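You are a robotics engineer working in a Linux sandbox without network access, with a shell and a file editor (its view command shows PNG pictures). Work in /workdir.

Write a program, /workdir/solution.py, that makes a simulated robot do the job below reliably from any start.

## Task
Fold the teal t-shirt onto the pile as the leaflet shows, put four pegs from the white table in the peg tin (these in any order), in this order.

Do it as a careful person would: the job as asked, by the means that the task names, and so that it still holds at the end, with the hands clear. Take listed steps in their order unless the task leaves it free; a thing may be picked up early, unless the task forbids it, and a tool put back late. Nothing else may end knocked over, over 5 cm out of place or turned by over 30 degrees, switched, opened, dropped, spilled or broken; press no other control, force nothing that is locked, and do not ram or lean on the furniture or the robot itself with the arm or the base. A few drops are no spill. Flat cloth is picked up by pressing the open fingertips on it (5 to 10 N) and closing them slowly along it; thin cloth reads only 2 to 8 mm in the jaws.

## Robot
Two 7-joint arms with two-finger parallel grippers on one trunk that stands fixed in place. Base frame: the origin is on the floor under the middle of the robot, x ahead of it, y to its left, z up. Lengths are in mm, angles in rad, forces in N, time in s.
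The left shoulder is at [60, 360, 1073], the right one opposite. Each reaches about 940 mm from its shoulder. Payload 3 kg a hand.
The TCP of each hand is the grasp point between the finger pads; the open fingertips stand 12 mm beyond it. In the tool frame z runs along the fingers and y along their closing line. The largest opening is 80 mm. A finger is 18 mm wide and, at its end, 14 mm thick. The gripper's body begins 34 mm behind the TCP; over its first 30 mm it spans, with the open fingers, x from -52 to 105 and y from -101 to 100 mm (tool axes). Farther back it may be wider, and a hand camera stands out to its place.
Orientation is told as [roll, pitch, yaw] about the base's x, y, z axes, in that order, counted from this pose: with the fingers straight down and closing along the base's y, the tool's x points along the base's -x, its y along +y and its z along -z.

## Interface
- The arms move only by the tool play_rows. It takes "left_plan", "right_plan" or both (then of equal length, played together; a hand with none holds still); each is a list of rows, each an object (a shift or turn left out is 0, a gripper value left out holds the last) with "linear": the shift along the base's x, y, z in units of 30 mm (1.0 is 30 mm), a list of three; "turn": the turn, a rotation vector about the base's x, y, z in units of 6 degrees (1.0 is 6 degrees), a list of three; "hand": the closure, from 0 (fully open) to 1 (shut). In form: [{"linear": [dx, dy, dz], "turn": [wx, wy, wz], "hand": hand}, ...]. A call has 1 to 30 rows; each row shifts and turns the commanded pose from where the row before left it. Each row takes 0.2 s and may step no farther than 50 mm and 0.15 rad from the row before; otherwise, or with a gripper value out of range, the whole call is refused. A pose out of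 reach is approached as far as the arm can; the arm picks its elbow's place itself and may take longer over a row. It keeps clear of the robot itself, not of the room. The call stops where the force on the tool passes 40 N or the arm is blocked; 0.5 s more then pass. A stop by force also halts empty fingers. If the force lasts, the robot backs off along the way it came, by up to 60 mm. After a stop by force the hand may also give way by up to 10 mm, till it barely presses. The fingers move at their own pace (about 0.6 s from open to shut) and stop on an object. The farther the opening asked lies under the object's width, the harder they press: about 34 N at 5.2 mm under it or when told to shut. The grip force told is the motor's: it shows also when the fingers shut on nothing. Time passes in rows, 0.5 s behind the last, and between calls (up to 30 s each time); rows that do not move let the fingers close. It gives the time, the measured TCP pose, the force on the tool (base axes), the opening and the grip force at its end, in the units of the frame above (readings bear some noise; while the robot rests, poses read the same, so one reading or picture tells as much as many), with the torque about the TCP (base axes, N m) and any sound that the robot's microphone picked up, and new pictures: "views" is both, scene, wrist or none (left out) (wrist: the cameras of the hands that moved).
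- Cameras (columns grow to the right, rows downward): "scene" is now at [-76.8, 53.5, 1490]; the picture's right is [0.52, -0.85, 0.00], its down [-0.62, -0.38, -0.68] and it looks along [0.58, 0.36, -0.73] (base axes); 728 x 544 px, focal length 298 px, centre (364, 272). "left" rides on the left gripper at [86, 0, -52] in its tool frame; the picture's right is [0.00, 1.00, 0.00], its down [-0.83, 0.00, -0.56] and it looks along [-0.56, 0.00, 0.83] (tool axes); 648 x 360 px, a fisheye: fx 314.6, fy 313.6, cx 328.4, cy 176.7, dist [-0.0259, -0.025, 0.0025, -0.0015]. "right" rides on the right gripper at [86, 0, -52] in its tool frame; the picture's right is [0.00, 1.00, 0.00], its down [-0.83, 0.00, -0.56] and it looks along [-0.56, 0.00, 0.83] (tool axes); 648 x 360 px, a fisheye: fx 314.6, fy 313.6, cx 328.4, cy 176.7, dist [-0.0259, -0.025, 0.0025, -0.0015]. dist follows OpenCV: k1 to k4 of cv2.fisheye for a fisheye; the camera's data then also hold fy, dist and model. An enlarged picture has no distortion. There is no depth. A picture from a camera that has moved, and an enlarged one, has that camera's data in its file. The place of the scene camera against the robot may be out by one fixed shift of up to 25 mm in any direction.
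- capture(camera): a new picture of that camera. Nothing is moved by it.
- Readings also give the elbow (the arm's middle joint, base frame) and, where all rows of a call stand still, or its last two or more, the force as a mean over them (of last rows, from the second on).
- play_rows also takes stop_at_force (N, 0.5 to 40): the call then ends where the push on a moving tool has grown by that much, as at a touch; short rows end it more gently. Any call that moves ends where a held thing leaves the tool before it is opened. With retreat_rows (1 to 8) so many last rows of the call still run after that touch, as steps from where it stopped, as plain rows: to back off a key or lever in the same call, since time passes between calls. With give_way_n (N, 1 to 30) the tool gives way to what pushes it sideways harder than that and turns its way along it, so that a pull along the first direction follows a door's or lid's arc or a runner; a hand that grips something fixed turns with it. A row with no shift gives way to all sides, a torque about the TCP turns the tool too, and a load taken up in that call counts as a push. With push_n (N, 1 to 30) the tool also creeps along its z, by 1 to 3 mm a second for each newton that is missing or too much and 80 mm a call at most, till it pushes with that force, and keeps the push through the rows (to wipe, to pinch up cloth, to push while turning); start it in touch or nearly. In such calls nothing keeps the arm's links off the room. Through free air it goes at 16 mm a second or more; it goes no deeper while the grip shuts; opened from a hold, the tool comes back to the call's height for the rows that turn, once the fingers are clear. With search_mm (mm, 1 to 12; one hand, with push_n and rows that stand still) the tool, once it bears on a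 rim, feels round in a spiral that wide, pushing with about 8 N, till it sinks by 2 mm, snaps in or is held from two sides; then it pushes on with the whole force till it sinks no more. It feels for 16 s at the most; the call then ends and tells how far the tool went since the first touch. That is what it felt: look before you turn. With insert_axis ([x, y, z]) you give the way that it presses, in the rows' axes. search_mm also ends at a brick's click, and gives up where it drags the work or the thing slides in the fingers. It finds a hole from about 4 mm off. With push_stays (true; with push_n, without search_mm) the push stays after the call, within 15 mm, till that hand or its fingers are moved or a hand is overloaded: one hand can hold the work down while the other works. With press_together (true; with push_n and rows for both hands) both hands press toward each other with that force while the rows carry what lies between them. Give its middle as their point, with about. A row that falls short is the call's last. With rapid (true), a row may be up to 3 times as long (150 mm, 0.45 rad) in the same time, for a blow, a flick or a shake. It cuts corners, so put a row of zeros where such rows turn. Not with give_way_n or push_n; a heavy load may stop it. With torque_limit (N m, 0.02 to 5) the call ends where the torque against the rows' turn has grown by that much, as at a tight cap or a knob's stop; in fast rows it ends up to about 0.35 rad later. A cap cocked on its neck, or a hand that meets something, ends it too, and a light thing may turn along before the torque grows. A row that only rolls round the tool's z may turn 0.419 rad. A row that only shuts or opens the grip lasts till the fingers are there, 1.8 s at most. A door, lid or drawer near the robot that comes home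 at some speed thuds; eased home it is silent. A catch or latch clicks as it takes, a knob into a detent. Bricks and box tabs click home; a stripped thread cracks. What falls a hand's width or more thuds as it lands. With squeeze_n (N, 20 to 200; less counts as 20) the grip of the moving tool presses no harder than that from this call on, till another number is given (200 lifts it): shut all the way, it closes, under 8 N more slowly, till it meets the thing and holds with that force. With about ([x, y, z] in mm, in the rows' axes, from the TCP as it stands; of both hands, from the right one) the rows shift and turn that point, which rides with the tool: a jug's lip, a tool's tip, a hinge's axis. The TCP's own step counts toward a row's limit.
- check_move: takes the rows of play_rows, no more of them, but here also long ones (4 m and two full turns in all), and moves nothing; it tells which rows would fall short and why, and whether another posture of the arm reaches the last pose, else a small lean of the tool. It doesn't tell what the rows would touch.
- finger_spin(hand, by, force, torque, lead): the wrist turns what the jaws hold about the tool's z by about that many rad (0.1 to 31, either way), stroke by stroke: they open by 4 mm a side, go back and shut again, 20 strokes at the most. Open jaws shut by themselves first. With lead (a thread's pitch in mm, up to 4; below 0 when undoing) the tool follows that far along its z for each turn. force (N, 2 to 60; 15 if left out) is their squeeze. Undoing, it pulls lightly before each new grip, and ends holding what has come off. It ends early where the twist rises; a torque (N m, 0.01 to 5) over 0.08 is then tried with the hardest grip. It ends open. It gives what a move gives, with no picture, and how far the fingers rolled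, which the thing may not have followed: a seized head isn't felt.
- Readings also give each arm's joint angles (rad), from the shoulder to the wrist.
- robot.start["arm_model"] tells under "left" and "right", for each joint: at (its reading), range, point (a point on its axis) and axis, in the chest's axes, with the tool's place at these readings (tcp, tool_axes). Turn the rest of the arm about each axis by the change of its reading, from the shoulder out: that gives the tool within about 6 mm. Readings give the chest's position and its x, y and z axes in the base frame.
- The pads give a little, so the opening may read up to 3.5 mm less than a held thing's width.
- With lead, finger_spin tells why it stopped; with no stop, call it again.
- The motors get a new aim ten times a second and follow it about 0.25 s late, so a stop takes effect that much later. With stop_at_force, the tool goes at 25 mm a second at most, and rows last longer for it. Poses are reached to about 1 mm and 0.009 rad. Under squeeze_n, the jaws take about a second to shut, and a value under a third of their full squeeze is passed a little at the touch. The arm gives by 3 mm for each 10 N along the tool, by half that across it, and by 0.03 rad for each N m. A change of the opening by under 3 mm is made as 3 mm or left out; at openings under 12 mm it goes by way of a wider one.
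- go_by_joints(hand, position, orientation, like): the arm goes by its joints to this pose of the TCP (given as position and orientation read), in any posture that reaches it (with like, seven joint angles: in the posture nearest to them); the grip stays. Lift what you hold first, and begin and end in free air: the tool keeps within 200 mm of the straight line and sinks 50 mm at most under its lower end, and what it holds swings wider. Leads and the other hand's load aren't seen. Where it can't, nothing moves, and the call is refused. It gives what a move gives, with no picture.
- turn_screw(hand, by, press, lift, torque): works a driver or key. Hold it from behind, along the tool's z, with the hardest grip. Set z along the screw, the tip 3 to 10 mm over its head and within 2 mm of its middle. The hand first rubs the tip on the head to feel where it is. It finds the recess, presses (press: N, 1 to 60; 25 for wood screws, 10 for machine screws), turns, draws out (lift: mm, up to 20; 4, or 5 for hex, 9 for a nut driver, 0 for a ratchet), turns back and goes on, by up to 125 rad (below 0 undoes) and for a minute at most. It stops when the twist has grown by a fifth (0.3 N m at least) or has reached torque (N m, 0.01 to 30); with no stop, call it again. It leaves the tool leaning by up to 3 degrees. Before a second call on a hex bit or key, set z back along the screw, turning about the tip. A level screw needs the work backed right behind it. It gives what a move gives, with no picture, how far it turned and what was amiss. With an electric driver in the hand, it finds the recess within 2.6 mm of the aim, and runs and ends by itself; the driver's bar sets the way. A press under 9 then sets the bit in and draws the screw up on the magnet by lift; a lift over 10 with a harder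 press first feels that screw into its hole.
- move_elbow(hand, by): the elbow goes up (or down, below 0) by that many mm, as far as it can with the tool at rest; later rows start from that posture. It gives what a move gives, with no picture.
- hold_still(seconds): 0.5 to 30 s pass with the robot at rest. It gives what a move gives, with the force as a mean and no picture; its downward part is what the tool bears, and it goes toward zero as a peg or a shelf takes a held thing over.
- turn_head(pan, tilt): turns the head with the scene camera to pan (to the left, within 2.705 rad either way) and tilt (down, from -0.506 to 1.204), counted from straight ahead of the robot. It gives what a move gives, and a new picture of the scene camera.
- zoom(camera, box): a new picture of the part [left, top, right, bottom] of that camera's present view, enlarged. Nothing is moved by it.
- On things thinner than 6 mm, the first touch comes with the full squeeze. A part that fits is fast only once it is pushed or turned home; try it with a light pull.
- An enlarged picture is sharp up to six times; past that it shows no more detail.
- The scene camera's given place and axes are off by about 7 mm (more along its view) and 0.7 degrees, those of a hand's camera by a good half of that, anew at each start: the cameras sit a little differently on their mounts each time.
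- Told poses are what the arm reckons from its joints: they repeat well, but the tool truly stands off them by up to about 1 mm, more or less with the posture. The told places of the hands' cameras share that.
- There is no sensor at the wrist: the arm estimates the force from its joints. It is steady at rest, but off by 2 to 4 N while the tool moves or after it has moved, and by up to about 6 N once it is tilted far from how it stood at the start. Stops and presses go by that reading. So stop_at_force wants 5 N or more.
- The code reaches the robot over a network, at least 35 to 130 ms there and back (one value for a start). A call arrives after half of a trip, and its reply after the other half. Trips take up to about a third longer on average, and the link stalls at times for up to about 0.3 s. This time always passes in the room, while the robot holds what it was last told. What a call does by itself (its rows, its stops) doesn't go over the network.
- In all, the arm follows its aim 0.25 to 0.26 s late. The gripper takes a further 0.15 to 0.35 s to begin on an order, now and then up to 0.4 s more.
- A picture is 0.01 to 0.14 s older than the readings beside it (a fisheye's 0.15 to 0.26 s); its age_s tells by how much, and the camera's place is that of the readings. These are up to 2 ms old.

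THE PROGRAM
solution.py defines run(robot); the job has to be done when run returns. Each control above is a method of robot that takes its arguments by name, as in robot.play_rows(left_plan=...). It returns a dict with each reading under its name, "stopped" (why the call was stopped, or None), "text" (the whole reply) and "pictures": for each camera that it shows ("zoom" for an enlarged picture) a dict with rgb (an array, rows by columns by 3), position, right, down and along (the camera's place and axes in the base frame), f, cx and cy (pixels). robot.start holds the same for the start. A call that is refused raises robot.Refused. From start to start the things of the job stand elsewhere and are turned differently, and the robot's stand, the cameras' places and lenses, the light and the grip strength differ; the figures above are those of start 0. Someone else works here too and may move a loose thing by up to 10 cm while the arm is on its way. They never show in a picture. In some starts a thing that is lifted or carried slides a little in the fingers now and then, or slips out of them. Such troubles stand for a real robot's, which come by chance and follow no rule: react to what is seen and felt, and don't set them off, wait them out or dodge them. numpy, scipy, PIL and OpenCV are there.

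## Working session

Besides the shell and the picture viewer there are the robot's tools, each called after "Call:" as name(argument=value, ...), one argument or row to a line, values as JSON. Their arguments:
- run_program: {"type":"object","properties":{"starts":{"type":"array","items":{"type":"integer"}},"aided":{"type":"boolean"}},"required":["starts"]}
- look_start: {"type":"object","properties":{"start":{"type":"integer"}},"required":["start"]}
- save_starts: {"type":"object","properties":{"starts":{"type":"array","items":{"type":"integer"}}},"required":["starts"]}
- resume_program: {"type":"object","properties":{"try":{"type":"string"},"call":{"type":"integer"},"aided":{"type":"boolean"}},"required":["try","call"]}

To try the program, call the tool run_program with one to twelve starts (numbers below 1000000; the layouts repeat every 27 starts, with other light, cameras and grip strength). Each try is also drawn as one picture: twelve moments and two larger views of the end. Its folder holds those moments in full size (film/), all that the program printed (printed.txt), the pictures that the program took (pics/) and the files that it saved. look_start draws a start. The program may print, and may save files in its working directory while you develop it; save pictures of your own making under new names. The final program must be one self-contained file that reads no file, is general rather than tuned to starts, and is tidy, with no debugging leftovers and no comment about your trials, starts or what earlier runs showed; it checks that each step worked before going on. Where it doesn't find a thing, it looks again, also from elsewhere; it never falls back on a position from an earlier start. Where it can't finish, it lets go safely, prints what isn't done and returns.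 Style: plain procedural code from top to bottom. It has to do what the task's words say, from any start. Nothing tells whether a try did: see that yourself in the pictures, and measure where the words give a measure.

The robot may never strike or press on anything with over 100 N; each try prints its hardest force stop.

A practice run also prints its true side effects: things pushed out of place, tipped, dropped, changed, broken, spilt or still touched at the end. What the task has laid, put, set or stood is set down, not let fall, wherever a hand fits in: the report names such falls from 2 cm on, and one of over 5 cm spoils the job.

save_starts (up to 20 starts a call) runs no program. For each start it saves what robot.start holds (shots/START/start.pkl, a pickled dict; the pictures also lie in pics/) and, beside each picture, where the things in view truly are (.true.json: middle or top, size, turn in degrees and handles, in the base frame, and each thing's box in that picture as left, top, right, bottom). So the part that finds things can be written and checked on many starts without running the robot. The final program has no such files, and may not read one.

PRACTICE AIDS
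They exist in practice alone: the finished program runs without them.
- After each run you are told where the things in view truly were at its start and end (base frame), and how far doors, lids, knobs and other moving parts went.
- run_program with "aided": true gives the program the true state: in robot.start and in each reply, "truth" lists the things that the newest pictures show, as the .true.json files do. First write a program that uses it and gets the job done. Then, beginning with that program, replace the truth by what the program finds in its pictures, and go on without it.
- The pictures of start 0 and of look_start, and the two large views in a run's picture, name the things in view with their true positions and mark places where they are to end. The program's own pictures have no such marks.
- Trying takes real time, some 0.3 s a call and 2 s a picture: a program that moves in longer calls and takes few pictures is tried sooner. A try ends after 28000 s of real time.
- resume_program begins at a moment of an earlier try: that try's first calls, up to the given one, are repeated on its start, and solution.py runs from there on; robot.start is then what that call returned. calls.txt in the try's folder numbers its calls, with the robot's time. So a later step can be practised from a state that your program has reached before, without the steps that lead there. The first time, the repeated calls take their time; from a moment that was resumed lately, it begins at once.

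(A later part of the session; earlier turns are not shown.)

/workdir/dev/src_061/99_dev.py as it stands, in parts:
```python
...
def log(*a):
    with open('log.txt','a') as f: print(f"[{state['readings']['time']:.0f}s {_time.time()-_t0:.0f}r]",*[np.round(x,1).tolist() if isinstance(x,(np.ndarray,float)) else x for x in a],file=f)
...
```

```bash
cd /workdir/src; cat 40_survey.py 85_stack.py 89_run.py
```

```text
# ---------------------------------------------------------------- finding the things on the table

def colours(picture, xy, z):
    """Masks of the job's colours at these places of a level plane."""
    view = top_view(picture, xy, z)
    balanced = cv2.GaussianBlur((view + 2.0) / state["white"][picture["camera"]], (0, 0), 0.7)
    hue, strength, light = cv2.split(cv2.cvtColor(balanced.astype(np.float32), cv2.COLOR_RGB2HSV))
    shown = ndimage.binary_erosion(view.any(-1), iterations=2, border_value=1)
    return {"shown": shown,
            "light": light,
            "white": shown & (strength < 0.1) & (light > 0.4),
            "teal": shown & (strength > 0.33) & (hue > 160) & (hue < 205),
            "yellow": shown & (strength > 0.4) & (hue >= 40.5) & (hue < 65),
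            "brown": shown & (strength > 0.4) & (hue >= 20) & (hue < 40.5),
            "red": shown & (strength > 0.55) & (np.abs(wrap(hue)) < 16),
            "cream": shown & (strength > 0.1) & (strength < 0.4) & (hue > 15) & (hue < 70) & (light > 0.6)}


def fit_box(picture, points, z, size):
    """Middle, direction and misfit of the box of that size whose outline, seen at mid height z, these points fill."""
    place = corrected(picture)[0]
    slant = (points.mean(0) - place[:2]) * size[2] / (place[2] - z)
    angles = np.arange(0, 360, 5.0)
    normals = heading(angles).T
    extent = (points @ normals.T).max(0) - np.abs(normals @ slant) / 2
    fits = []
    for angle in np.arange(-90, 90, 1.0):
        rest = extent - np.array(size[:2]) @ np.abs(heading(angles - angle)) / 2
        middle = rest @ normals / 36
        fits.append((np.sqrt(np.mean((rest - normals @ middle) ** 2)), angle, middle))
    misfit, angle, middle = min(fits, key=lambda fit: fit[0])
    return {"middle": middle, "angle": angle, "misfit": misfit}


def within(xy, box, size, margin=0.0):
    """Which of these places lie on a box's footprint."""
    along = heading(box["angle"])
    offset = np.asarray(xy) - box["middle"]
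    return (np.abs(offset @ along) < size[0] / 2 + margin) & (np.abs(offset @ leftward(along)) < size[1] / 2 + margin)


def on_table(xy, margin=0.0):
    """Which of these places lie behind the table's near edge."""
    return (np.asarray(xy) - state["edge"]) @ state["inward"] > margin


def edge_at(y):
    return state["edge"][0] - (y - state["edge"][1]) * state["inward"][1] / state["inward"][0]


def find_edge(xy, seen):
    """The table's near edge, from where the white top begins straight ahead of the robot."""
    top = blobs(opened(closed(seen["white"], 2), 12))[0]
    columns = np.flatnonzero((np.abs(xy[0, :, 1]) < 250) & top.any(0))
    nearest = np.where(top, xy[..., 0], np.inf).min(0)[columns]
    y, gap = xy[0, columns, 1], len(columns) // 2
    slope = np.median((nearest[gap:] - nearest[:-gap]) / (y[gap:] - y[:-gap]))
    state["edge"] = np.array([np.median(nearest - slope * y) + 15, 0.0])
    state["inward"] = unit([1, -slope])
    along = leftward(state["inward"])
    line = state["edge"] + np.arange(-900, 900, 5.0)[:, None] * along
    rim = blobs(ndimage.binary_closing(on_map(top, line + 10 * state["inward"]), iterations=8))[0]
    ends = line[rim & ndimage.binary_opening(~on_map(top, line - 40 * state["inward"]), iterations=4)][[0, -1]]
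    state["ends"] = [end @ along if on_map(seen["shown"], end + side * 90 * along) else side * 900 for end, side in zip(ends, (-1, 1))]


def find_leaflet(xy, seen):
    """The part of the map that the leaflet covers, told by its print."""
    coloured = ndimage.binary_dilation(seen["teal"] | seen["yellow"] | seen["brown"] | seen["red"], iterations=8)
    strokes = seen["light"] < 0.85 * cv2.morphologyEx(seen["light"], cv2.MORPH_CLOSE, disc(3))
    paper = ndimage.uniform_filter(seen["white"] * 1.0, 15) > 0.3
    parts = blobs(closed(strokes & paper & ~coloured & seen["shown"] & on_table(xy, 200), 14), 1500)
    if not parts:
        raise GiveUp("the leaflet is not in view")
    front = xy[parts[0]]
    eye = state["overview"]["position"][:2]
    mask = hull((xy[0, 0] - np.r_[front, eye + 3 * (front - eye)]) / MAP_STEP, xy.shape[:2])
    state["leaflet"] = gap_to(mask) < 25
    state["leaflet_gap"] = gap_to(state["leaflet"])


def on_map(mask, xy):
    """A mask of the table's map, read at other places."""
    index = np.round((MAP[0, 0] - np.asarray(xy)) / MAP_STEP).astype(int)
    return mask[np.clip(index[..., 0], 0, mask.shape[0] - 1), np.clip(index[..., 1], 0, mask.shape[1] - 1)]


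def gap_to(mask):
    """How far each place of the table's map is from a mask."""
    return cv2.distanceTransform((~mask).astype(np.uint8), cv2.DIST_L2, 5).clip(0, 1000) * MAP_STEP


def usable(xy):
    """Which of these places lie on the table and in front of the leaflet."""
    along = np.asarray(xy) @ leftward(state["inward"])
    return on_table(xy) & (along > state["ends"][0] - 60) & (along < state["ends"][1] + 60) & ~on_map(state["leaflet"], xy)


def find_pile(picture, near):
    xy = grid(near, 260, 1.5)
    seen = colours(picture, xy, PILE_TOP - 13)
    parts = blobs(opened(seen["yellow"] & (usable(xy) | usable(xy + 40 * state["inward"])), 4), 8000)
    pile = fit_box(picture, xy[parts[0]], PILE_TOP - 13, PILE) if parts else None
    if pile is None or pile["misfit"] > 15:
        return None
    flower = ndimage.binary_fill_holes(parts[0]) & ~parts[0]
    if flower.any() and (xy[flower].mean(0) - pile["middle"]) @ heading(pile["angle"]) > 0:
        pile["angle"] = wrap(pile["angle"] + 180)
    return pile


def find_tin(picture, near):
    xy = grid(near, 220, 1.5)
    seen = colours(picture, xy, TABLE + TIN[2] / 2)
    red = seen["red"] & usable(xy) & ~ndimage.binary_dilation(opened(seen["yellow"], 5), iterations=30)
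    parts = blobs(closed(red, 4), 3500)
    tin = fit_box(picture, xy[parts[0]], TABLE + TIN[2] / 2, TIN) if parts else None
    return tin if tin and tin["misfit"] < 12 else None


def find_pegs(picture, xy, step):
    """The pegs that lie on the table in a picture; one that the shirt touches or hides is not free."""
    seen = colours(picture, xy, TABLE + PEG[2] / 2)
    others = opened(seen["yellow"], 6 / step) | opened(seen["red"], 4 / step)
    others = ndimage.binary_fill_holes(closed(others, 25 / step) | seen["teal"])
    brown = seen["brown"] & usable(xy) & (cv2.dilate((others & ~seen["teal"]).astype(np.uint8), disc(5 / step)) == 0)
    gap = ndimage.distance_transform_edt(~opened(seen["teal"], 3 / step)) * step
    pegs = []
    for part in blobs(closed(opened(brown, 1.6 / step), 4 / step), 250 / step ** 2):
        peg = fit_box(picture, xy[part], TABLE + PEG[2] / 2, PEG)
        jaws = within(xy, peg, (24, 56))
        peg["free"] = peg["misfit"] < 8.5 and not np.any(gap[jaws | part] < 2)
        pegs.append(peg)
    return pegs


def survey(hands=HANDS):
    """Look over the whole table with the scene camera: its map, the pegs on it, and the room between things."""
    park(*hands)
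    tiles = [scene_photo([680, y], 340) for y in (480, -480, 0)]
    seen = colours(state["overview"], MAP, TABLE)
    for tile in tiles:
        part = colours(tile, MAP, TABLE)
        seen = {name: np.where(part["shown"], part[name], seen[name]) for name in seen}
    if "edge" not in state:
        find_edge(MAP, seen)
        find_leaflet(MAP, seen)
    pegs = []
    for tile, low, high in zip(tiles, (240, -1000, -240), (1000, -240, 240)):
        pegs += [peg for peg in find_pegs(tile, MAP, MAP_STEP) if low - 5 < peg["middle"][1] < high + 5
                 and all(distance(peg["middle"], other["middle"]) > 15 for other in pegs)]
    things = opened(seen["teal"] | seen["yellow"] | seen["brown"] | seen["red"], 1) & usable(MAP)
    along = MAP @ leftward(state["inward"])
    clear = usable(MAP) & ~on_table(MAP, 600) & (along > state["ends"][0]) & (along < state["ends"][1])
    state["room"] = gap_to(~clear | ndimage.binary_fill_holes(things))
    state["heights"] = np.select([gap_to(opened(seen["teal"], 3) & usable(MAP)) < 100,
                                  gap_to(opened(seen["red"] | seen["yellow"], 3) & usable(MAP)) < 60],
                                 [TABLE + 120, TABLE + 72], PEG_CARRY)
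    return seen, pegs


def locate(name, colour, finder, seen):
    """Find the pile or the tin: roughly in the table's map and then in an enlarged picture, or else from above."""
    for part in blobs(opened(seen[colour], 4) & usable(MAP), 800)[:3]:
        near = MAP[part].mean(0)
        found = finder(scene_photo(near, 210), near)
        if found:
            return found
    for picture in views_from_above():
        for part in blobs(opened(colours(picture, MAP, TABLE)[colour], 4) & usable(MAP), 800)[:3]:
            found = finder(picture, MAP[part].mean(0))
            if found:
                return found
    raise GiveUp("the %s is not in view" % name)


# ---------------------------------------------------------------- laying the folded shirt on the pile

def on_pile(along, across=0.0):
    return state["pile"]["middle"] + along * heading(state["pile"]["angle"]) + across * heading(state["pile"]["angle"] + 90)


def bring_pile(way):
    """Slide the pile to where both hands reach over it, and the folded shirt aside if it is in the way."""
    for _ in range(3):
        middle = MAP[look_at_shirt()].mean(0)
        place, angle, aside = dock_for(middle)
        log('dock', place, angle, aside)
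        if not aside:
            break
        slide_shirt(middle, way, TABLE + 20, [0, aside + 10])
    return slide_pile(place, angle, 15) < 35


def turn_onto_pile(way):
    """Lift the folded shirt by its collar end and draw it over the pile's near edge, so that it lies there collar up."""
    def on_table_at(along, z, lean=0):
        return {hand: close_pair(end + (along + edges[hand]) * heading(way), TABLE + z, way, lean)[hand] for hand in HANDS}

    def over_pile(along, z, lean=0, gap=PAIR_GAP):
        return {hand: close_pair(on_pile(along - edges[hand] + offset), PILE_TOP + z, state["pile"]["angle"], lean, 17, gap)[hand]
                for hand in HANDS}

    mask = look_at_shirt()
    end = end_of(mask, way + 180, PAIR_GAP / 2)
    points = (MAP[mask] - end) @ np.array([heading(way), heading(way + 90)]).T
    edges = {hand: max(-10, points[np.abs(points[:, 1] - 75 * SIDE[hand]) < 3, 0].min(initial=12)) for hand in HANDS}
    log('edges', edges, 'length', points[:, 0].max())
    note(np.zeros(1, bool), 0, pts=[end + (edges[h] + d) * heading(way) + SIDE[h] * 70 * heading(way + 90) for h in HANDS for d in (23 - 27, 23 + 27)], centre=end + [100, 0], half=170)
    if not take_end([on_table_at(depth, 15, 5) for depth in (23, 27, 31)], way, 54):
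        return False
    to_fold = points[:, 0].max() - np.mean([(pose_now(hand)[:2] - end) @ heading(way) for hand in HANDS])
    offset = np.mean([*edges.values()]) + np.clip(0.8 * (to_fold - 208), -18, 8)
    log('to_fold', to_fold, offset)
    lift = [on_table_at(along, z) for along, z in ((35, 70), (85, 190), (110, 300))]
    if not move_pair(lift + [over_pile(-150, 255)], 35):
        return False
    hanging()
    if not move_pair([over_pile(-150, 155), over_pile(-100, 135), over_pile(-20, 95), over_pile(48, 42, -12)], 30):
        return False
    set_jaws(HANDS, 54)
    move({hand: [over_pile(along, z)[hand] for along, z in ((48, 35), (100, 35), (130, 55))] for hand in HANDS}, step=10)
    move({hand: [over_pile(130, z, 0, 240)[hand] for z in (130, 220)] for hand in HANDS}, step=30)
    park("left")
    pat_collar()
    return True


def pat_collar():
    """Press down the tucks that the fingers have left at the collar."""
    for place in (on_pile(85, 55), on_pile(69), on_pile(85, -55)):
        yaw = easy_yaw("right", place, state["pile"]["angle"])
        move({"right": [raised("right", 860), at(place, 860, yaw, opening=30), at(place, PILE_TOP + 50)]})
        move({"right": [at(place, PILE_TOP + 22)]}, step=8)
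    park("right")


def look_over_pile():
    """The places that the shirt and its flower cover, counted along and across the pile from its middle, and the share
    of the chest that is creased. The hand's camera looks from above two opposite corners, straight down every side."""
    pile, places = state["pile"], grid([0, 0], 200, 1.0)
    xy, chest = on_pile(places[..., :1], places[..., 1:]), np.all(np.abs(places - [32, 0]) < [40, 70], -1)
    (teal, light), creased = np.zeros((2, *chest.shape), bool), 0.0
    for sign in (-1, 1):
        corner = on_pile(*np.multiply(sign, PILE_REACH))
        yaw = easy_yaw("right", corner, pile["angle"] + 90 + 90 * sign, 360)
        move({"right": [raised("right", 1000), viewpoint(corner, PILE_TOP + 320, yaw)]})
        seen = colours(photo("right"), xy, PILE_TOP + 18)
        half = (sign * (places / PILE_REACH).sum(-1) >= 0) & on_table(xy, -25)
        teal |= seen["teal"] & half
        light |= (seen["light"] > 1.35 * np.median(seen["light"][chest])) & half
        shade = np.log(cv2.GaussianBlur(seen["light"], (0, 0), 0.7))
        creased += np.mean(cv2.morphologyEx(shade, cv2.MORPH_BLACKHAT, np.ones((15, 1), np.uint8))[chest] > 0.2) / 2
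        state.setdefault('views', {})[sign] = top_view(state['photo'], xy, PILE_TOP + 18) * half[..., None]
    park("right")
    teal = largest(opened(teal, 2))
    flower = ndimage.binary_fill_holes(largest(opened(light & ~teal & hull(np.argwhere(teal), teal.shape), 4)))
    shirt = ndimage.binary_fill_holes(closed(teal | flower, 4))
    note_pile(shirt)
    return places[shirt], places[flower], creased


def misfit_on_pile():
    """How far the shirt is from the pile's size and edges and from being square and smooth, as a share of what is allowed."""
    points, flower, creased = look_over_pile()
    if len(points) < 20000 or len(flower) < 500:
        return np.inf
    sides = []
    for way in (0, 90, 180, 270):
        out, along = points @ heading(way), points @ heading(way + 90)
        sides.append([out[np.abs(along - place) < 3].max(initial=0) for place in np.linspace(*np.percentile(along, [6, 94]), 25)])
    reach = np.percentile(sides, 85, axis=1)
    edges, bulges = reach - np.tile(PILE_REACH, 2), np.max(sides, axis=1) - reach
    askew = abs(flower[:, 1].mean() - points[:, 1].mean())
    bare = 1 - len(points) / np.prod(reach[:2] + reach[2:])
    blunt = max((reach[i] + reach[i + 1]) / np.sqrt(2) - np.max(points @ heading(45 + 90 * i)) for i in (1, 2))
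    log('ONPILE edges', edges, 'bulges', bulges, 'askew', askew, 'bare', 100 * bare, 'creased', 100 * creased, 'blunt', blunt, 'flower', len(flower))
    return max(np.abs(edges).max() / 20, np.abs(edges[:2] + edges[2:]).max() / 21, bulges.max() / 11, askew / 15,
               bare / 0.105, blunt / 22, creased / 0.05, 3300 / len(flower))


def take_off_pile():
    """Carry whatever of the shirt lies on the pile back to the work place."""
    for _ in range(3):
        park(*HANDS)
        mask = shirt_mask(scene_photo(state["pile"]["middle"], 260, PILE_TOP), PILE_TOP + 12)
        points = MAP[opened(mask, 8) & within(MAP, state["pile"], PILE, -10)]
        state["loaded"] = len(points) > 0
        if not state["loaded"]:
            return
        place = points[np.argmin(np.linalg.norm(points - points.mean(0), axis=1))]
        move({"right": [at(place, 920, easy_yaw("right", place, 0))]})
        if pinch({"right": at(place, PILE_TOP + 16, pose_now("right")[3])}, 40):
            goal = [edge_at(state["hem"][1]) + 190, state["hem"][1] + 50]
            move({"right": [raised("right", 1260), at(goal, 1260), at(goal, 830)]}, step=40)
        let_go("right")
    raise GiveUp("it could not be taken off the pile again")


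def shirt_onto_pile():
    """Fold the shirt onto the pile and slide the pile back to its place; a shirt that does not lie true is folded afresh."""
    choose_work_place()
    while not state["loaded"]:
        way = fold()
        look_at_pile()
        if distance(state["pile"]["middle"], state["home"]["middle"]) > 45:
            state["home"] = state["pile"]
        state["loaded"] = bring_pile(way) and turn_onto_pile(way)
        put_down()
        misfit = misfit_on_pile() if state["loaded"] else np.inf
        log('MISFIT', 100 * misfit)
        if not state["loaded"] or (misfit > (1.0 if has_time(1300) else 1.2) and has_time(300)):
            take_off_pile()
        return_pile()
    if misfit > 1.2:
        raise GiveUp("it does not lie true on the pile")


# ---------------------------------------------------------------- the job

def look_around():
    """Get to know the cameras, the table and the things on it."""
    calibrate()
    seen = survey()[0]
    state["pile"] = state["home"] = locate("pile", "yellow", find_pile, seen)
    state["tin"] = locate("tin", "red", find_tin, seen)


def run(robot):
    state.clear()
    state.update(robot=robot, readings=dict(robot.start), opening=dict.fromkeys(HANDS, 80.0), white={}, steps=[], loaded=False,
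                 mounts={camera: np.zeros(6) for camera in ("scene", *HANDS)})
    setup(robot)
    try:
        look_around()
    except (GiveUp, robot.Refused) as trouble:
        print("Neither the shirt nor the pegs are done: %s." % trouble)
        return
    for step, name in ((shirt_onto_pile, "The shirt is not folded onto the pile"), (pegs_into_tin, "The pegs are not all in the tin")):
        try:
            step()
        except (GiveUp, robot.Refused) as trouble:
            print("%s: %s." % (name, trouble))
            put_down()
        after(step)
    park(*HANDS)
```

View /tmp/t.png

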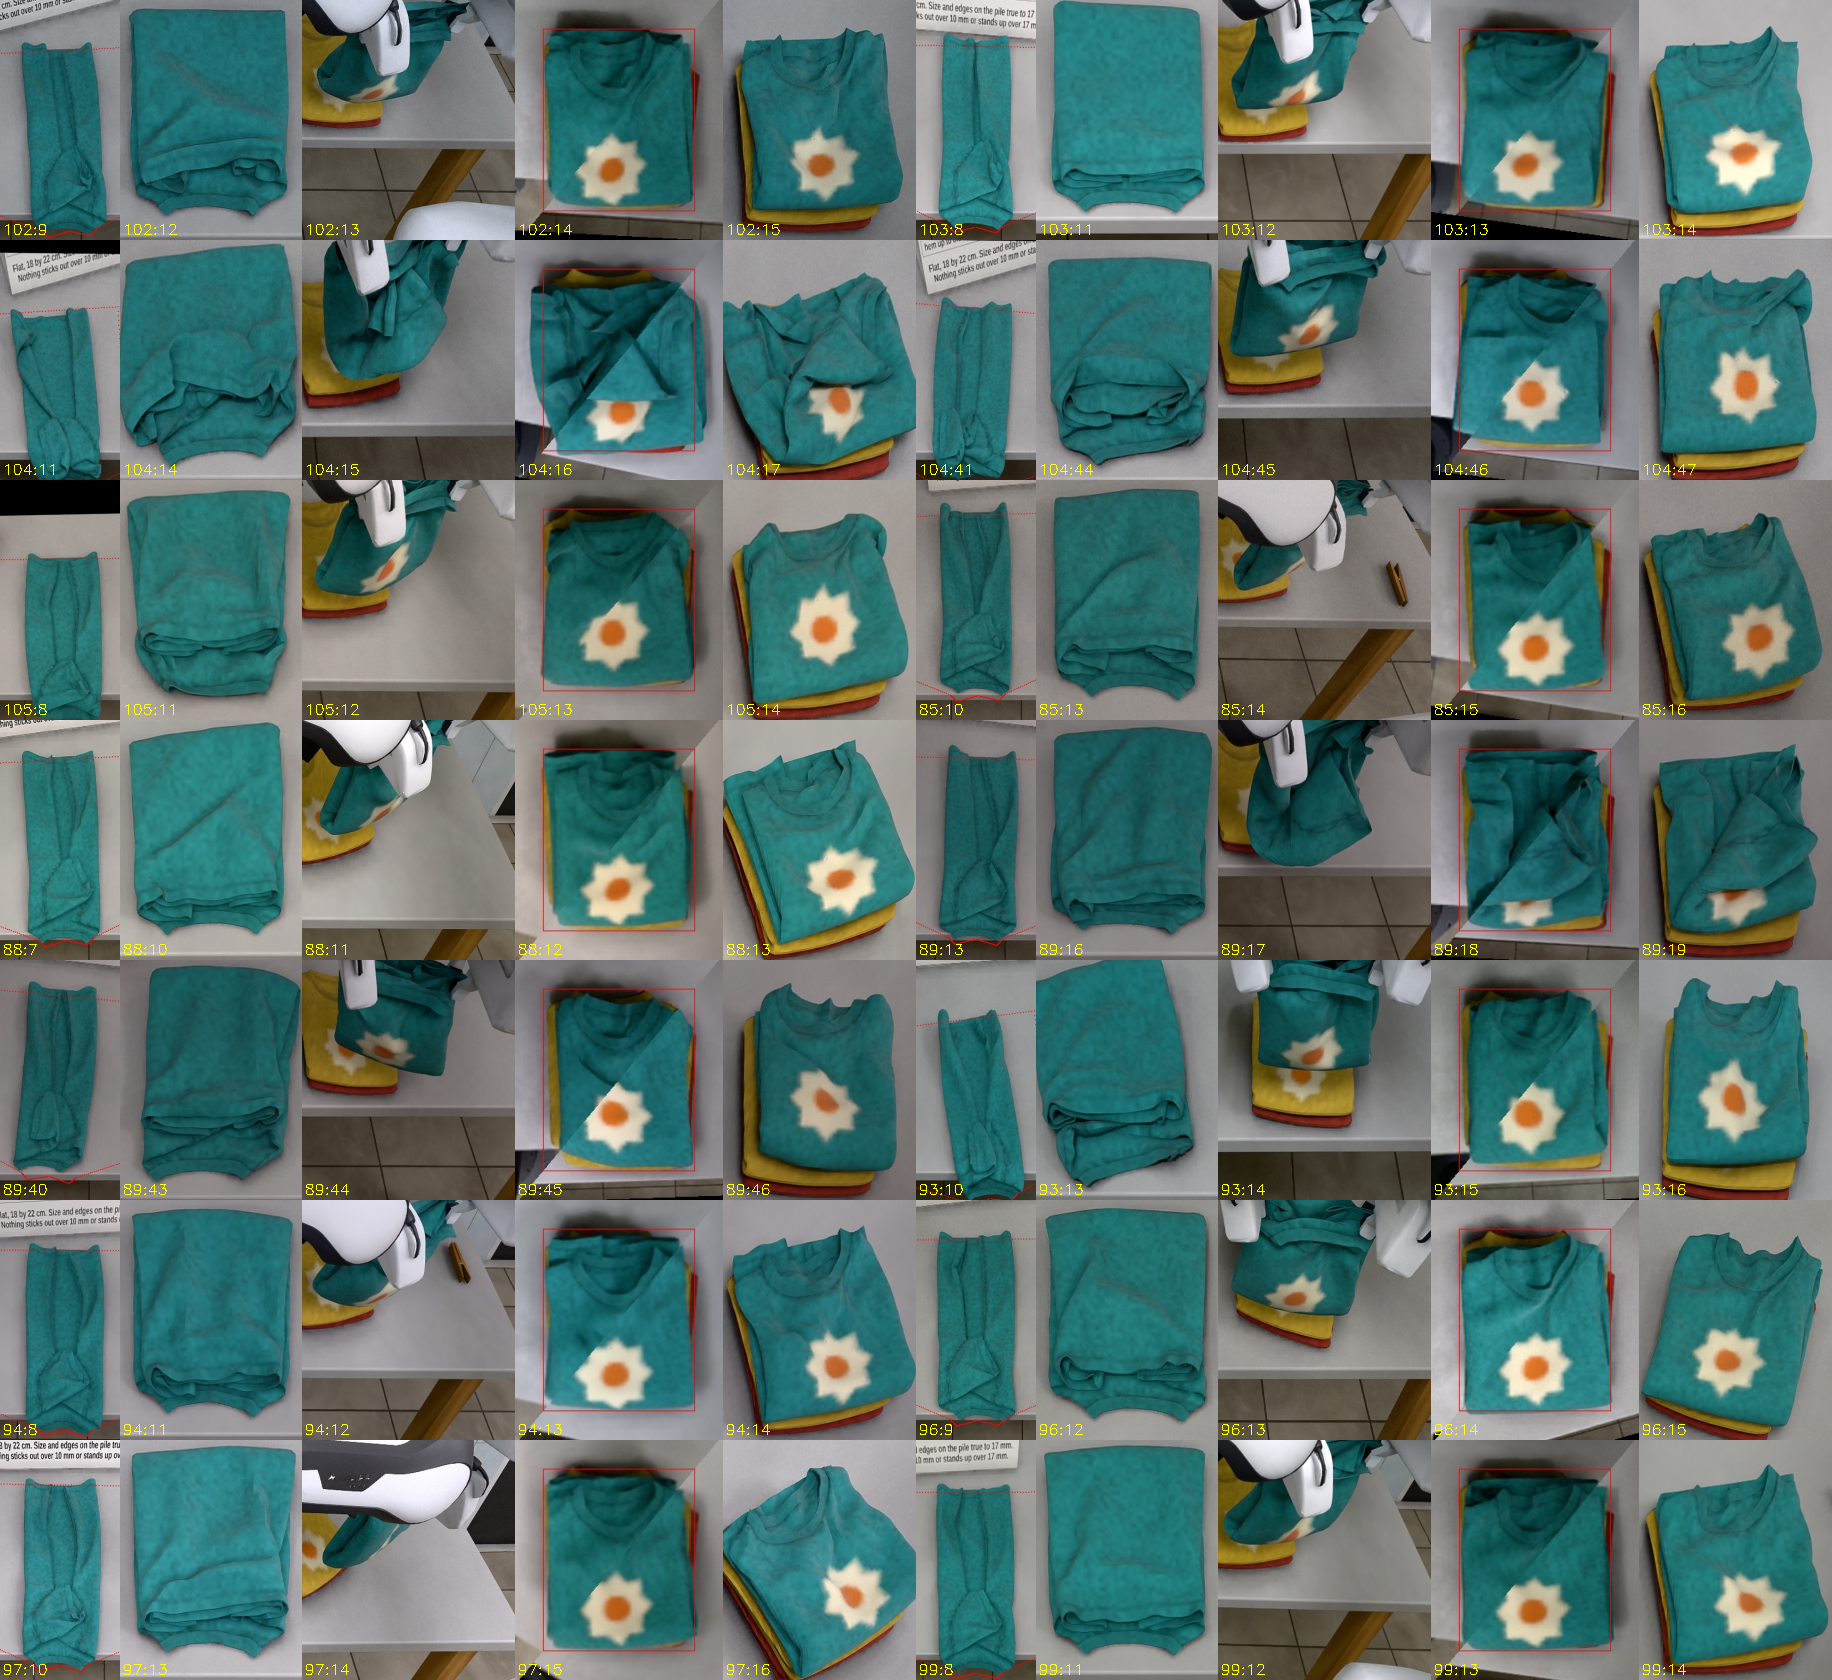

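```bash
cd /workdir; ls runs/061_start89 | head -30; ls runs/061_start89/pics | tail -50; grep -nE "^\[(7[2-9][0-9]|18[2-9][0-9]|19[0-6][0-9])s" runs/061_start89/log.txt | cut -c1-200
```

```text
calls.txt
film
film.png
log.txt
note01.jpg
note01.pkl
note02.jpg
note02.pkl
note03.jpg
note03.pkl
note04.jpg
note04.pkl
note05.jpg
note05.pkl
note06.jpg
note06.pkl
note07.jpg
note07.pkl
note08.jpg
note08.pkl
note09.jpg
note09.pkl
note10.jpg
note10.pkl
note11.jpg
note11.pkl
note12.jpg
note12.pkl
note13.jpg
note13.pkl
907_scene.json
907_scene.png
908_zoom.json
908_zoom.png
910_right.json
910_right.png
919_scene.json
919_scene.png
920_zoom.json
920_zoom.png
922_right.json
922_right.png
931_scene.json
931_scene.png
932_zoom.json
932_zoom.png
934_left.json
934_left.png
942_left.json
942_left.png
952_scene.json
952_scene.png
953_zoom.json
953_zoom.png
955_left.json
955_left.png
964_scene.json
964_scene.png
965_zoom.json
965_zoom.png
966_scene.json
966_scene.png
967_zoom.json
967_zoom.png
975_scene.json
975_scene.png
976_zoom.json
976_zoom.png
984_zoom.json
984_zoom.png
989_scene.json
989_scene.png
990_zoom.json
990_zoom.png
991_zoom.json
991_zoom.png
992_scene.json
992_scene.png
993_zoom.json
993_zoom.png
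306:[720s 2342r] #416 r [391, -601, 1101, 0, 0, 0] F[-0.5, 1.0, -0.3] o29.6 g0.1 
307:[720s 2343r] NOTE 19 None
308:[720s 2343r] ONPILE edges [1.0, -10.0, -4.0, -3.6] bulges [0.0, 2.0, 1.0, 1.6] askew 10.6 bare 7.2 creased 4.9 blunt 18.0 flower 1622
309:[720s 2343r] MISFIT 203.5
310:[723s 2346r] #419 r [559, -277, 920, 0, 0, 0] F[-0.5, 0.3, 0.6] o29.6 g0.1 J[-0.6, 0.1, 0.7, 2.4, -0.2, 0.7, 0.3] 
311:[724s 2348r] #420 r [560, -278, 829, 0, 0, 0] F[0.2, -0.4, 1.5] o39.6 g0.0 
312:[726s 2361r] #421 r [561, -278, 805, 0, 0, -1] F[-1.8, -1.7, 16.8] o40.0 g0.7 
313:[732s 2406r] #422 r [562, -279, 805, 0, 0, 0] F[-0.6, -3.4, 14.9] o7.2 g16.6 
314:[733s 2413r] #423 r [559, -277, 808, 0, 0, 0] F[1.7, -0.8, 3.9] o7.2 g15.6 
315:[739s 2449r] #424 r [622, -20, 829, 0, 0, 0] F[-1.0, 0.5, 1.0] o7.2 g15.1 J[-0.1, 0.8, 0.7, 1.7, -0.7, 0.8, 0.9] 
316:[740s 2454r] #425 r [622, -20, 829, 0, 0, 0] F[-0.6, 0.5, 1.0] o32.0 g0.0 J[-0.1, 0.8, 0.7, 1.7, -0.7, 0.8, 0.9] 
317:[741s 2458r] #426 r [622, -20, 880, 0, 0, 0] F[-1.4, -0.6, 0.7] o32.0 g0.0 J[-0.1, 0.7, 0.8, 1.8, -0.6, 0.9, 0.9] 
318:[745s 2462r] #427 r [390, -601, 1099, 0, 0, 0] F[-0.7, 0.5, -0.8] o32.0 g0.0 
319:[751s 2467r] #431 r [553, -156, 820, 93, 0, 0] F[-1.6, -0.6, -0.4] o80.0 g0.2 
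320:[754s 2469r] #432 r [554, -156, 755, 93, 0, 0] F[-1.2, 0.3, 0.5] o80.0 g0.1 
321:[761s 2476r] #433 r [662, -398, 756, 68, 0, 0] F[-0.5, 1.3, 1.2] o80.0 g0.1 
322:[762s 2478r] #434 r [690, -456, 755, 62, 0, 0] F[-0.4, -0.4, 0.0] o80.0 g0.1 
323:[765s 2480r] #435 r [698, -438, 900, 62, 0, 0] F[-0.2, 0.5, -0.6] o80.0 g0.0 
324:[767s 2481r] #436 r [390, -600, 1100, 0, 1, 0] F[-0.2, 0.1, 0.4] o80.0 g0.1 
325:[767s 2482r] PILE 270 [567.9, -501.7] -43.0 []
326:[770s 2483r] #438 r [484, -590, 820, 47, 0, 0] F[-0.7, 0.3, -0.2] o80.0 g0.1 
327:[773s 2485r] #439 r [484, -591, 756, 47, 0, 0] F[-0.2, 0.0, 1.3] o80.0 g0.2 
328:[777s 2490r] #440 r [620, -524, 755, 60, 0, 0] F[-1.4, -0.3, 0.0] o80.0 g0.1 
329:[779s 2491r] #441 r [610, -542, 901, 61, 0, 0] F[-1.4, -1.1, 1.1] o80.0 g0.1 
330:[782s 2492r] #442 r [390, -600, 1099, 0, 0, 0] F[0.1, -0.8, 0.3] o80.0 g0.0 
331:[782s 2493r] PILE 90 [656.5, -426.9] -28.0 []
332:[784s 2494r] #444 r [532, -360, 820, -28, 0, 0] F[-1.2, -0.1, 0.4] o80.0 g0.0 
333:[788s 2496r] #445 r [532, -362, 756, -28, 0, 0] F[-0.7, 0.0, 0.9] o80.0 g0.1 
334:[793s 2501r] #446 r [673, -482, 756, -28, 0, 0] F[-2.0, -0.6, 1.1] o80.0 g0.1 
335:[795s 2502r] #447 r [656, -472, 900, -28, 0, 0] F[-2.2, -0.1, 1.0] o80.0 g0.0 
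336:[797s 2504r] #448 r [390, -600, 1100, 0, 0, 0] F[-1.3, -1.6, 0.2] o80.0 g0.0 
337:[797s 2504r] PILE 0 [783.6, -536.9] -29.0 []
338:[797s 2510r] NOTE 20 0 ends None
774:[1825s 5180r] #1010 r [389, -599, 1100, 0, 0, 0] F[-1.8, 0.3, 0.8] o30.4 g0.0 
775:[1825s 5180r] NOTE 46 None
776:[1825s 5180r] ONPILE edges [-10.0, -17.6, -6.0, -3.0] bulges [5.0, 1.6, 0.0, 1.0] askew 8.8 bare 8.8 creased 3.5 blunt 18.7 flower 4437
777:[1825s 5180r] MISFIT 98.1
778:[1829s 5183r] #1013 r [555, -149, 820, -88, 0, -20] F[-2.0, -0.1, 0.4] o80.0 g0.1 
779:[1832s 5185r] #1014 r [556, -151, 757, -88, 1, -20] F[-0.7, 0.5, 0.4] o80.0 g0.1 J[1.1, 0.8, -0.6, 2.1, 0.2, 0.6, 1.9] 
780:[1839s 5218r] #1015 r [666, -409, 758, -114, -9, -18] F[-0.6, 0.0, -1.6] o80.0 g0.0 J[0.7, 0.9, -0.7, 1.8, 0.4, 0.8, 1.8] 
781:[1840s 5225r] #1016 r [684, -449, 758, -118, -9, -17] F[-0.9, 0.2, 0.0] o80.0 g0.0 J[0.6, 1.0, -0.7, 1.7, 0.4, 0.8, 1.8] 
782:[1843s 5227r] #1017 r [698, -422, 900, -118, 0, 0] F[-1.0, 1.7, -0.3] o80.0 g0.0 J[0.5, 0.6, -0.7, 1.8, 0.5, 0.9, 1.6] 
783:[1846s 5229r] #1018 r [390, -601, 1099, 0, 0, 0] F[-1.9, 0.5, -0.6] o80.0 g0.0 J[0.4, -0.7, -0.9, 2.4, -0.6, 1.3, -0.2] 
784:[1849s 5231r] PILE 270 [541.2, -475.1] 41.0 []
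785:[1852s 5233r] #1021 r [452, -371, 820, -49, 12, -14] F[-1.9, 1.3, -0.5] o80.0 g0.0 
786:[1857s 5237r] #1022 r [452, -372, 757, -49, 12, -14] F[-1.4, 0.4, -0.4] o80.0 g0.1 J[0.8, 0.6, -0.8, 2.7, -0.5, -0.2, 1.5] 
787:[1862s 5267r] #1023 r [591, -451, 758, -63, 9, -18] F[-1.7, 0.4, 0.6] o80.0 g0.1 stopped in row 19 (right hand): the force on the tool passed its limit at 40 N (the readings are from after th
788:[1864s 5271r] #1024 r [582, -422, 900, -63, 0, 0] F[0.5, -0.6, 0.4] o80.0 g0.1 
789:[1866s 5272r] #1025 r [390, -601, 1098, 0, 0, 0] F[-0.7, -0.5, -0.3] o80.0 g0.0 
790:[1868s 5274r] PILE 270 [626.6, -578.3] 29.0 []
791:[1871s 5276r] #1028 r [490, -654, 820, 29, 17, 9] F[-1.9, -0.2, 1.5] o80.0 g0.0 
792:[1874s 5278r] #1029 r [491, -654, 758, 29, 17, 10] F[-1.6, 0.6, 1.7] o80.0 g0.1 
793:[1879s 5305r] #1030 r [656, -561, 758, 11, 20, 4] F[-2.7, 1.6, 1.0] o80.0 g0.1 
794:[1881s 5307r] #1031 r [626, -567, 900, 11, 0, 0] F[-1.8, -0.4, -0.8] o80.0 g0.0 
795:[1884s 5309r] #1032 r [390, -600, 1101, 0, 0, 0] F[-1.2, 0.8, 1.1] o80.0 g0.0 
796:[1885s 5310r] PILE 0 [760.9, -535.2] 8.0 []
797:[1888s 5312r] #1035 r [606, -557, 820, 8, 20, 3] F[-1.6, 1.0, 0.7] o80.0 g0.1 
798:[1891s 5315r] #1036 r [606, -558, 757, 8, 20, 3] F[-2.1, 1.8, 0.6] o80.0 g0.0 
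799:[1893s 5321r] #1037 r [656, -549, 758, 6, 20, 2] F[-2.3, -0.6, 0.9] o80.0 g0.1 
800:[1896s 5324r] #1038 r [626, -552, 900, 6, 0, 0] F[-1.3, -0.6, -1.2] o80.0 g0.0 
801:[1898s 5325r] #1039 r [389, -600, 1100, 0, 0, 0] F[0.1, -0.3, -0.6] o80.0 g0.1 
802:[1898s 5326r] PILE 0 [767.0, -536.2] 6.0 []
803:[1902s 5329r] #1041 r [781, -672, 821, 96, 4, 13] F[-0.7, 1.3, 0.5] o80.0 g0.1 
804:[1905s 5330r] #1042 r [782, -672, 760, 96, 5, 12] F[-2.2, 1.6, 4.2] o80.0 g0.0 
805:[1910s 5351r] #1043 r [768, -566, 755, 88, 1, 20] F[-1.5, 0.6, 0.6] o80.0 g0.2 
806:[1912s 5353r] #1044 r [765, -598, 900, 87, 0, 0] F[-1.2, 0.7, -0.7] o80.0 g0.1 
807:[1915s 5354r] #1045 r [391, -598, 1100, 0, 0, 0] F[-1.0, 0.2, -0.1] o80.0 g0.1 
808:[1919s 5357r] #1047 r [782, -303, 820, -97, -2, -20] F[-0.4, 0.4, -0.9] o80.0 g0.1 
809:[1922s 5359r] #1048 r [783, -304, 758, -97, -2, -20] F[-0.7, 0.3, 0.0] o80.0 g0.0 
810:[1926s 5383r] #1049 r [811, -437, 757, -108, -6, -19] F[0.2, 0.2, -1.2] o80.0 g0.0 
811:[1928s 5386r] #1050 r [820, -408, 899, -108, 0, 0] F[-1.5, 0.9, 1.2] o80.0 g0.1 
812:[1932s 5388r] #1051 r [392, -600, 1100, 0, 0, 0] F[-0.9, 0.9, 0.8] o80.0 g0.0 
813:[1932s 5389r] PILE 270 [756.6, -550.2] -20.0 []
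814:[1936s 5390r] #1053 r [710, -678, 821, 70, 7, 19] F[-1.9, 1.3, 0.6] o80.0 g0.1 
815:[1940s 5393r] #1054 r [708, -680, 757, 70, 7, 19] F[-1.5, 0.1, 0.6] o80.0 g0.1 
816:[1942s 5405r] #1055 r [727, -632, 758, 68, 8, 18] F[-1.4, 1.1, 2.2] o80.0 g0.1 
817:[1945s 5407r] #1056 r [715, -661, 900, 68, 0, 0] F[-0.7, -0.7, -1.2] o80.0 g0.0 
818:[1948s 5409r] #1057 r [390, -599, 1100, 0, 0, 1] F[-0.6, 0.5, 0.6] o80.0 g0.0 
819:[1948s 5410r] PILE 90 [780.3, -516.4] -27.0 []
820:[1952s 5412r] #1059 r [843, -394, 821, -116, -3, -15] F[-0.7, 1.3, 1.1] o80.0 g0.1 
821:[1955s 5415r] #1060 r [843, -394, 760, -115, -1, -15] F[-2.3, -0.5, 4.9] o80.0 g0.0 
822:[1957s 5427r] #1061 r [825, -440, 758, -118, -6, -16] F[-1.6, 4.1, 3.7] o80.0 g0.4 
823:[1959s 5430r] #1062 r [839, -414, 898, -117, 0, -1] F[-1.6, 0.6, -0.6] o80.0 g0.1 
824:[1964s 5432r] #1063 r [392, -601, 1100, 0, 0, 0] F[0.1, 0.5, -0.4] o80.0 g0.0 
825:[1966s 5434r] PILE 270 [764.7, -546.8] -32.0 []
826:[1966s 5434r] AFTER shirt_onto_pile hem [833.0, -70.0] edge [433.0, 0.0] home [781.3, -538.9] -28.0 pile [764.7, -546.8] -32.0
827:[1966s 5435r] NOTE 47 None
828:[1966s 5435r] DUMP state.pkl 1066
```

```bash
cd /workdir; cat > /tmp/ends.py <<'E'
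import glob,re,sys,cv2,numpy as np
ims=[]
for d in sorted(glob.glob('/workdir/runs/'+sys.argv[1])):
    L=open(d+'/log.txt').read().splitlines()
    i=[k for k,l in enumerate(L) if 'AFTER shirt' in l][0]
    n=[int(re.search(r'NOTE (\d+)',l).group(1)) for l in L[i:] if 'NOTE' in l][0]
    im=cv2.imread(d+'/note%02d.jpg'%n); im=cv2.resize(im,(440,440))
    cv2.putText(im,d.split('start')[1],(5,25),0,0.9,(0,255,255),2); ims.append(im)
while len(ims)%4: ims.append(0*ims[0])
cv2.imwrite('/tmp/t.png',np.vstack([np.hstack(ims[i:i+4]) for i in range(0,len(ims),4)]))
E
python3 /tmp/ends.py '061*'; for d in runs/061*; do echo "== $d $(grep 'AFTER shirt' $d/log.txt | sed 's/.*home/home/')"; grep -E "PILE [0-9]|MISFIT" $d/log.txt | sed 's/^\[[^]]*\]//; s/\[\]//' | tr '\n' ';'; echo; done
```

```text
== runs/061_start102 home [596.4, -377.8] -6.0 pile [595.4, -373.6] 0.0
 PILE 180 [502.9, -363.0] 3.0 ; MISFIT 79.7; PILE 0 [595.4, -373.6] 0.0 ;
== runs/061_start103 home [671.3, -387.7] -8.0 pile [665.9, -392.9] -4.0
 PILE 180 [580.3, -368.0] 3.0 ; PILE 90 [586.3, -256.0] 8.0 ; MISFIT 76.6; PILE 270 [600.8, -381.9] -6.0 ; PILE 0 [665.9, -392.9] -4.0 ;
== runs/061_start104 home [751.5, -541.1] 8.0 pile [754.0, -553.1] 5.0
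 PILE 90 [671.8, -198.6] 12.0 ; MISFIT 169.6; PILE 270 [750.0, -541.5] 6.0 ; PILE 90 [677.6, -188.2] 8.0 ; PILE 180 [655.5, -192.1] 7.0 ; MISFIT 104.9; PILE 270 [708.5, -554.6] 2.0 ; PILE 90 [708.3, -554.5] 2.0 ; PILE 90 [708.2, -554.5] 2.0 ; PILE 90 [708.3, -554.5] 2.0 ; PILE 90 [708.6, -554.6] 2.0 ; PILE 90 [708.3, -554.5] 2.0 ; PILE 90 [708.2, -554.3] 2.0 ; PILE 0 [754.0, -553.1] 5.0 ;
== runs/061_start105 home [651.9, -266.8] 9.0 pile [647.1, -277.9] 15.0
 PILE 180 [585.1, -282.2] 8.0 ; MISFIT 89.8; PILE 0 [647.1, -277.9] 15.0 ;
== runs/061_start85 home [616.2, -442.8] 0.0 pile [605.9, -447.2] 5.0
 PILE 180 [511.8, -432.0] 7.0 ; PILE 90 [509.2, -346.2] 9.0 ; MISFIT 115.2; PILE 270 [530.6, -450.9] 1.0 ; PILE 0 [605.9, -447.2] 5.0 ;
== runs/061_start88 home [664.5, -322.2] 14.0 pile [664.6, -325.9] 19.0
 PILE 180 [582.5, -337.7] 16.0 ; PILE 90 [577.3, -323.3] 17.0 ; MISFIT 68.5; PILE 270 [595.1, -346.7] 18.0 ; PILE 0 [664.6, -325.9] 19.0 ;
== runs/061_start89 home [781.3, -538.9] -28.0 pile [764.7, -546.8] -32.0
 PILE 180 [527.2, -400.6] 13.0 ; PILE 90 [520.2, -281.1] 6.0 ; PILE 0 [559.5, -277.7] 3.0 ; MISFIT 203.5; PILE 270 [567.9, -501.7] -43.0 ; PILE 90 [656.5, -426.9] -28.0 ; PILE 0 [783.6, -536.9] -29.0 ; PILE 180 [533.9, -389.6] 9.0 ; PILE 90 [538.5, -281.0] -2.0 ; PILE 0 [557.4, -281.5] -2.0 ; MISFIT 98.1; PILE 270 [541.2, -475.1] 41.0 ; PILE 270 [626.6, -578.3] 29.0 ; PILE 0 [760.9, -535.2] 8.0 ; PILE 0 [767.0, -536.2] 6.0 ; PILE 270 [756.6, -550.2] -20.0 ; PILE 90 [780.3, -516.4] -27.0 ; PILE 270 [764.7, -546.8] -32.0 ;
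== runs/061_start93 home [766.6, -345.4] -27.0 pile [767.9, -359.6] -16.0
 PILE 180 [620.9, -261.8] -3.0 ; PILE 90 [644.9, -115.2] -3.0 ; PILE 0 [658.5, -116.9] -3.0 ; MISFIT 87.6; PILE 270 [691.8, -214.3] -4.0 ; PILE 270 [686.8, -337.5] -12.0 ; PILE 0 [767.9, -359.6] -16.0 ;
== runs/061_start94 home [616.6, -373.3] 8.0 pile [610.6, -376.5] 13.0
 PILE 180 [559.6, -377.0] 11.0 ; PILE 90 [550.6, -317.6] 13.0 ; MISFIT 59.1; PILE 270 [574.3, -384.2] 10.0 ; PILE 0 [610.6, -376.5] 13.0 ;
== runs/061_start96 home [577.7, -278.8] -23.0 pile [574.8, -277.0] -10.0
 PILE 180 [529.8, -257.8] -16.0 ; MISFIT 68.0; PILE 0 [574.8, -277.0] -10.0 ;
== runs/061_start97 home [666.8, -466.9] 27.0 pile [659.2, -475.9] 31.0
 PILE 180 [625.6, -484.4] 29.0 ; PILE 90 [571.6, -381.0] 32.0 ; MISFIT 68.8; PILE 270 [641.0, -486.4] 30.0 ; PILE 0 [659.2, -475.9] 31.0 ;
== runs/061_start99 home [735.3, -321.4] -4.0 pile [733.2, -326.9] 5.0
 PILE 180 [534.3, -336.6] 8.0 ; MISFIT 65.2; PILE 0 [733.2, -326.9] 5.0 ;
```

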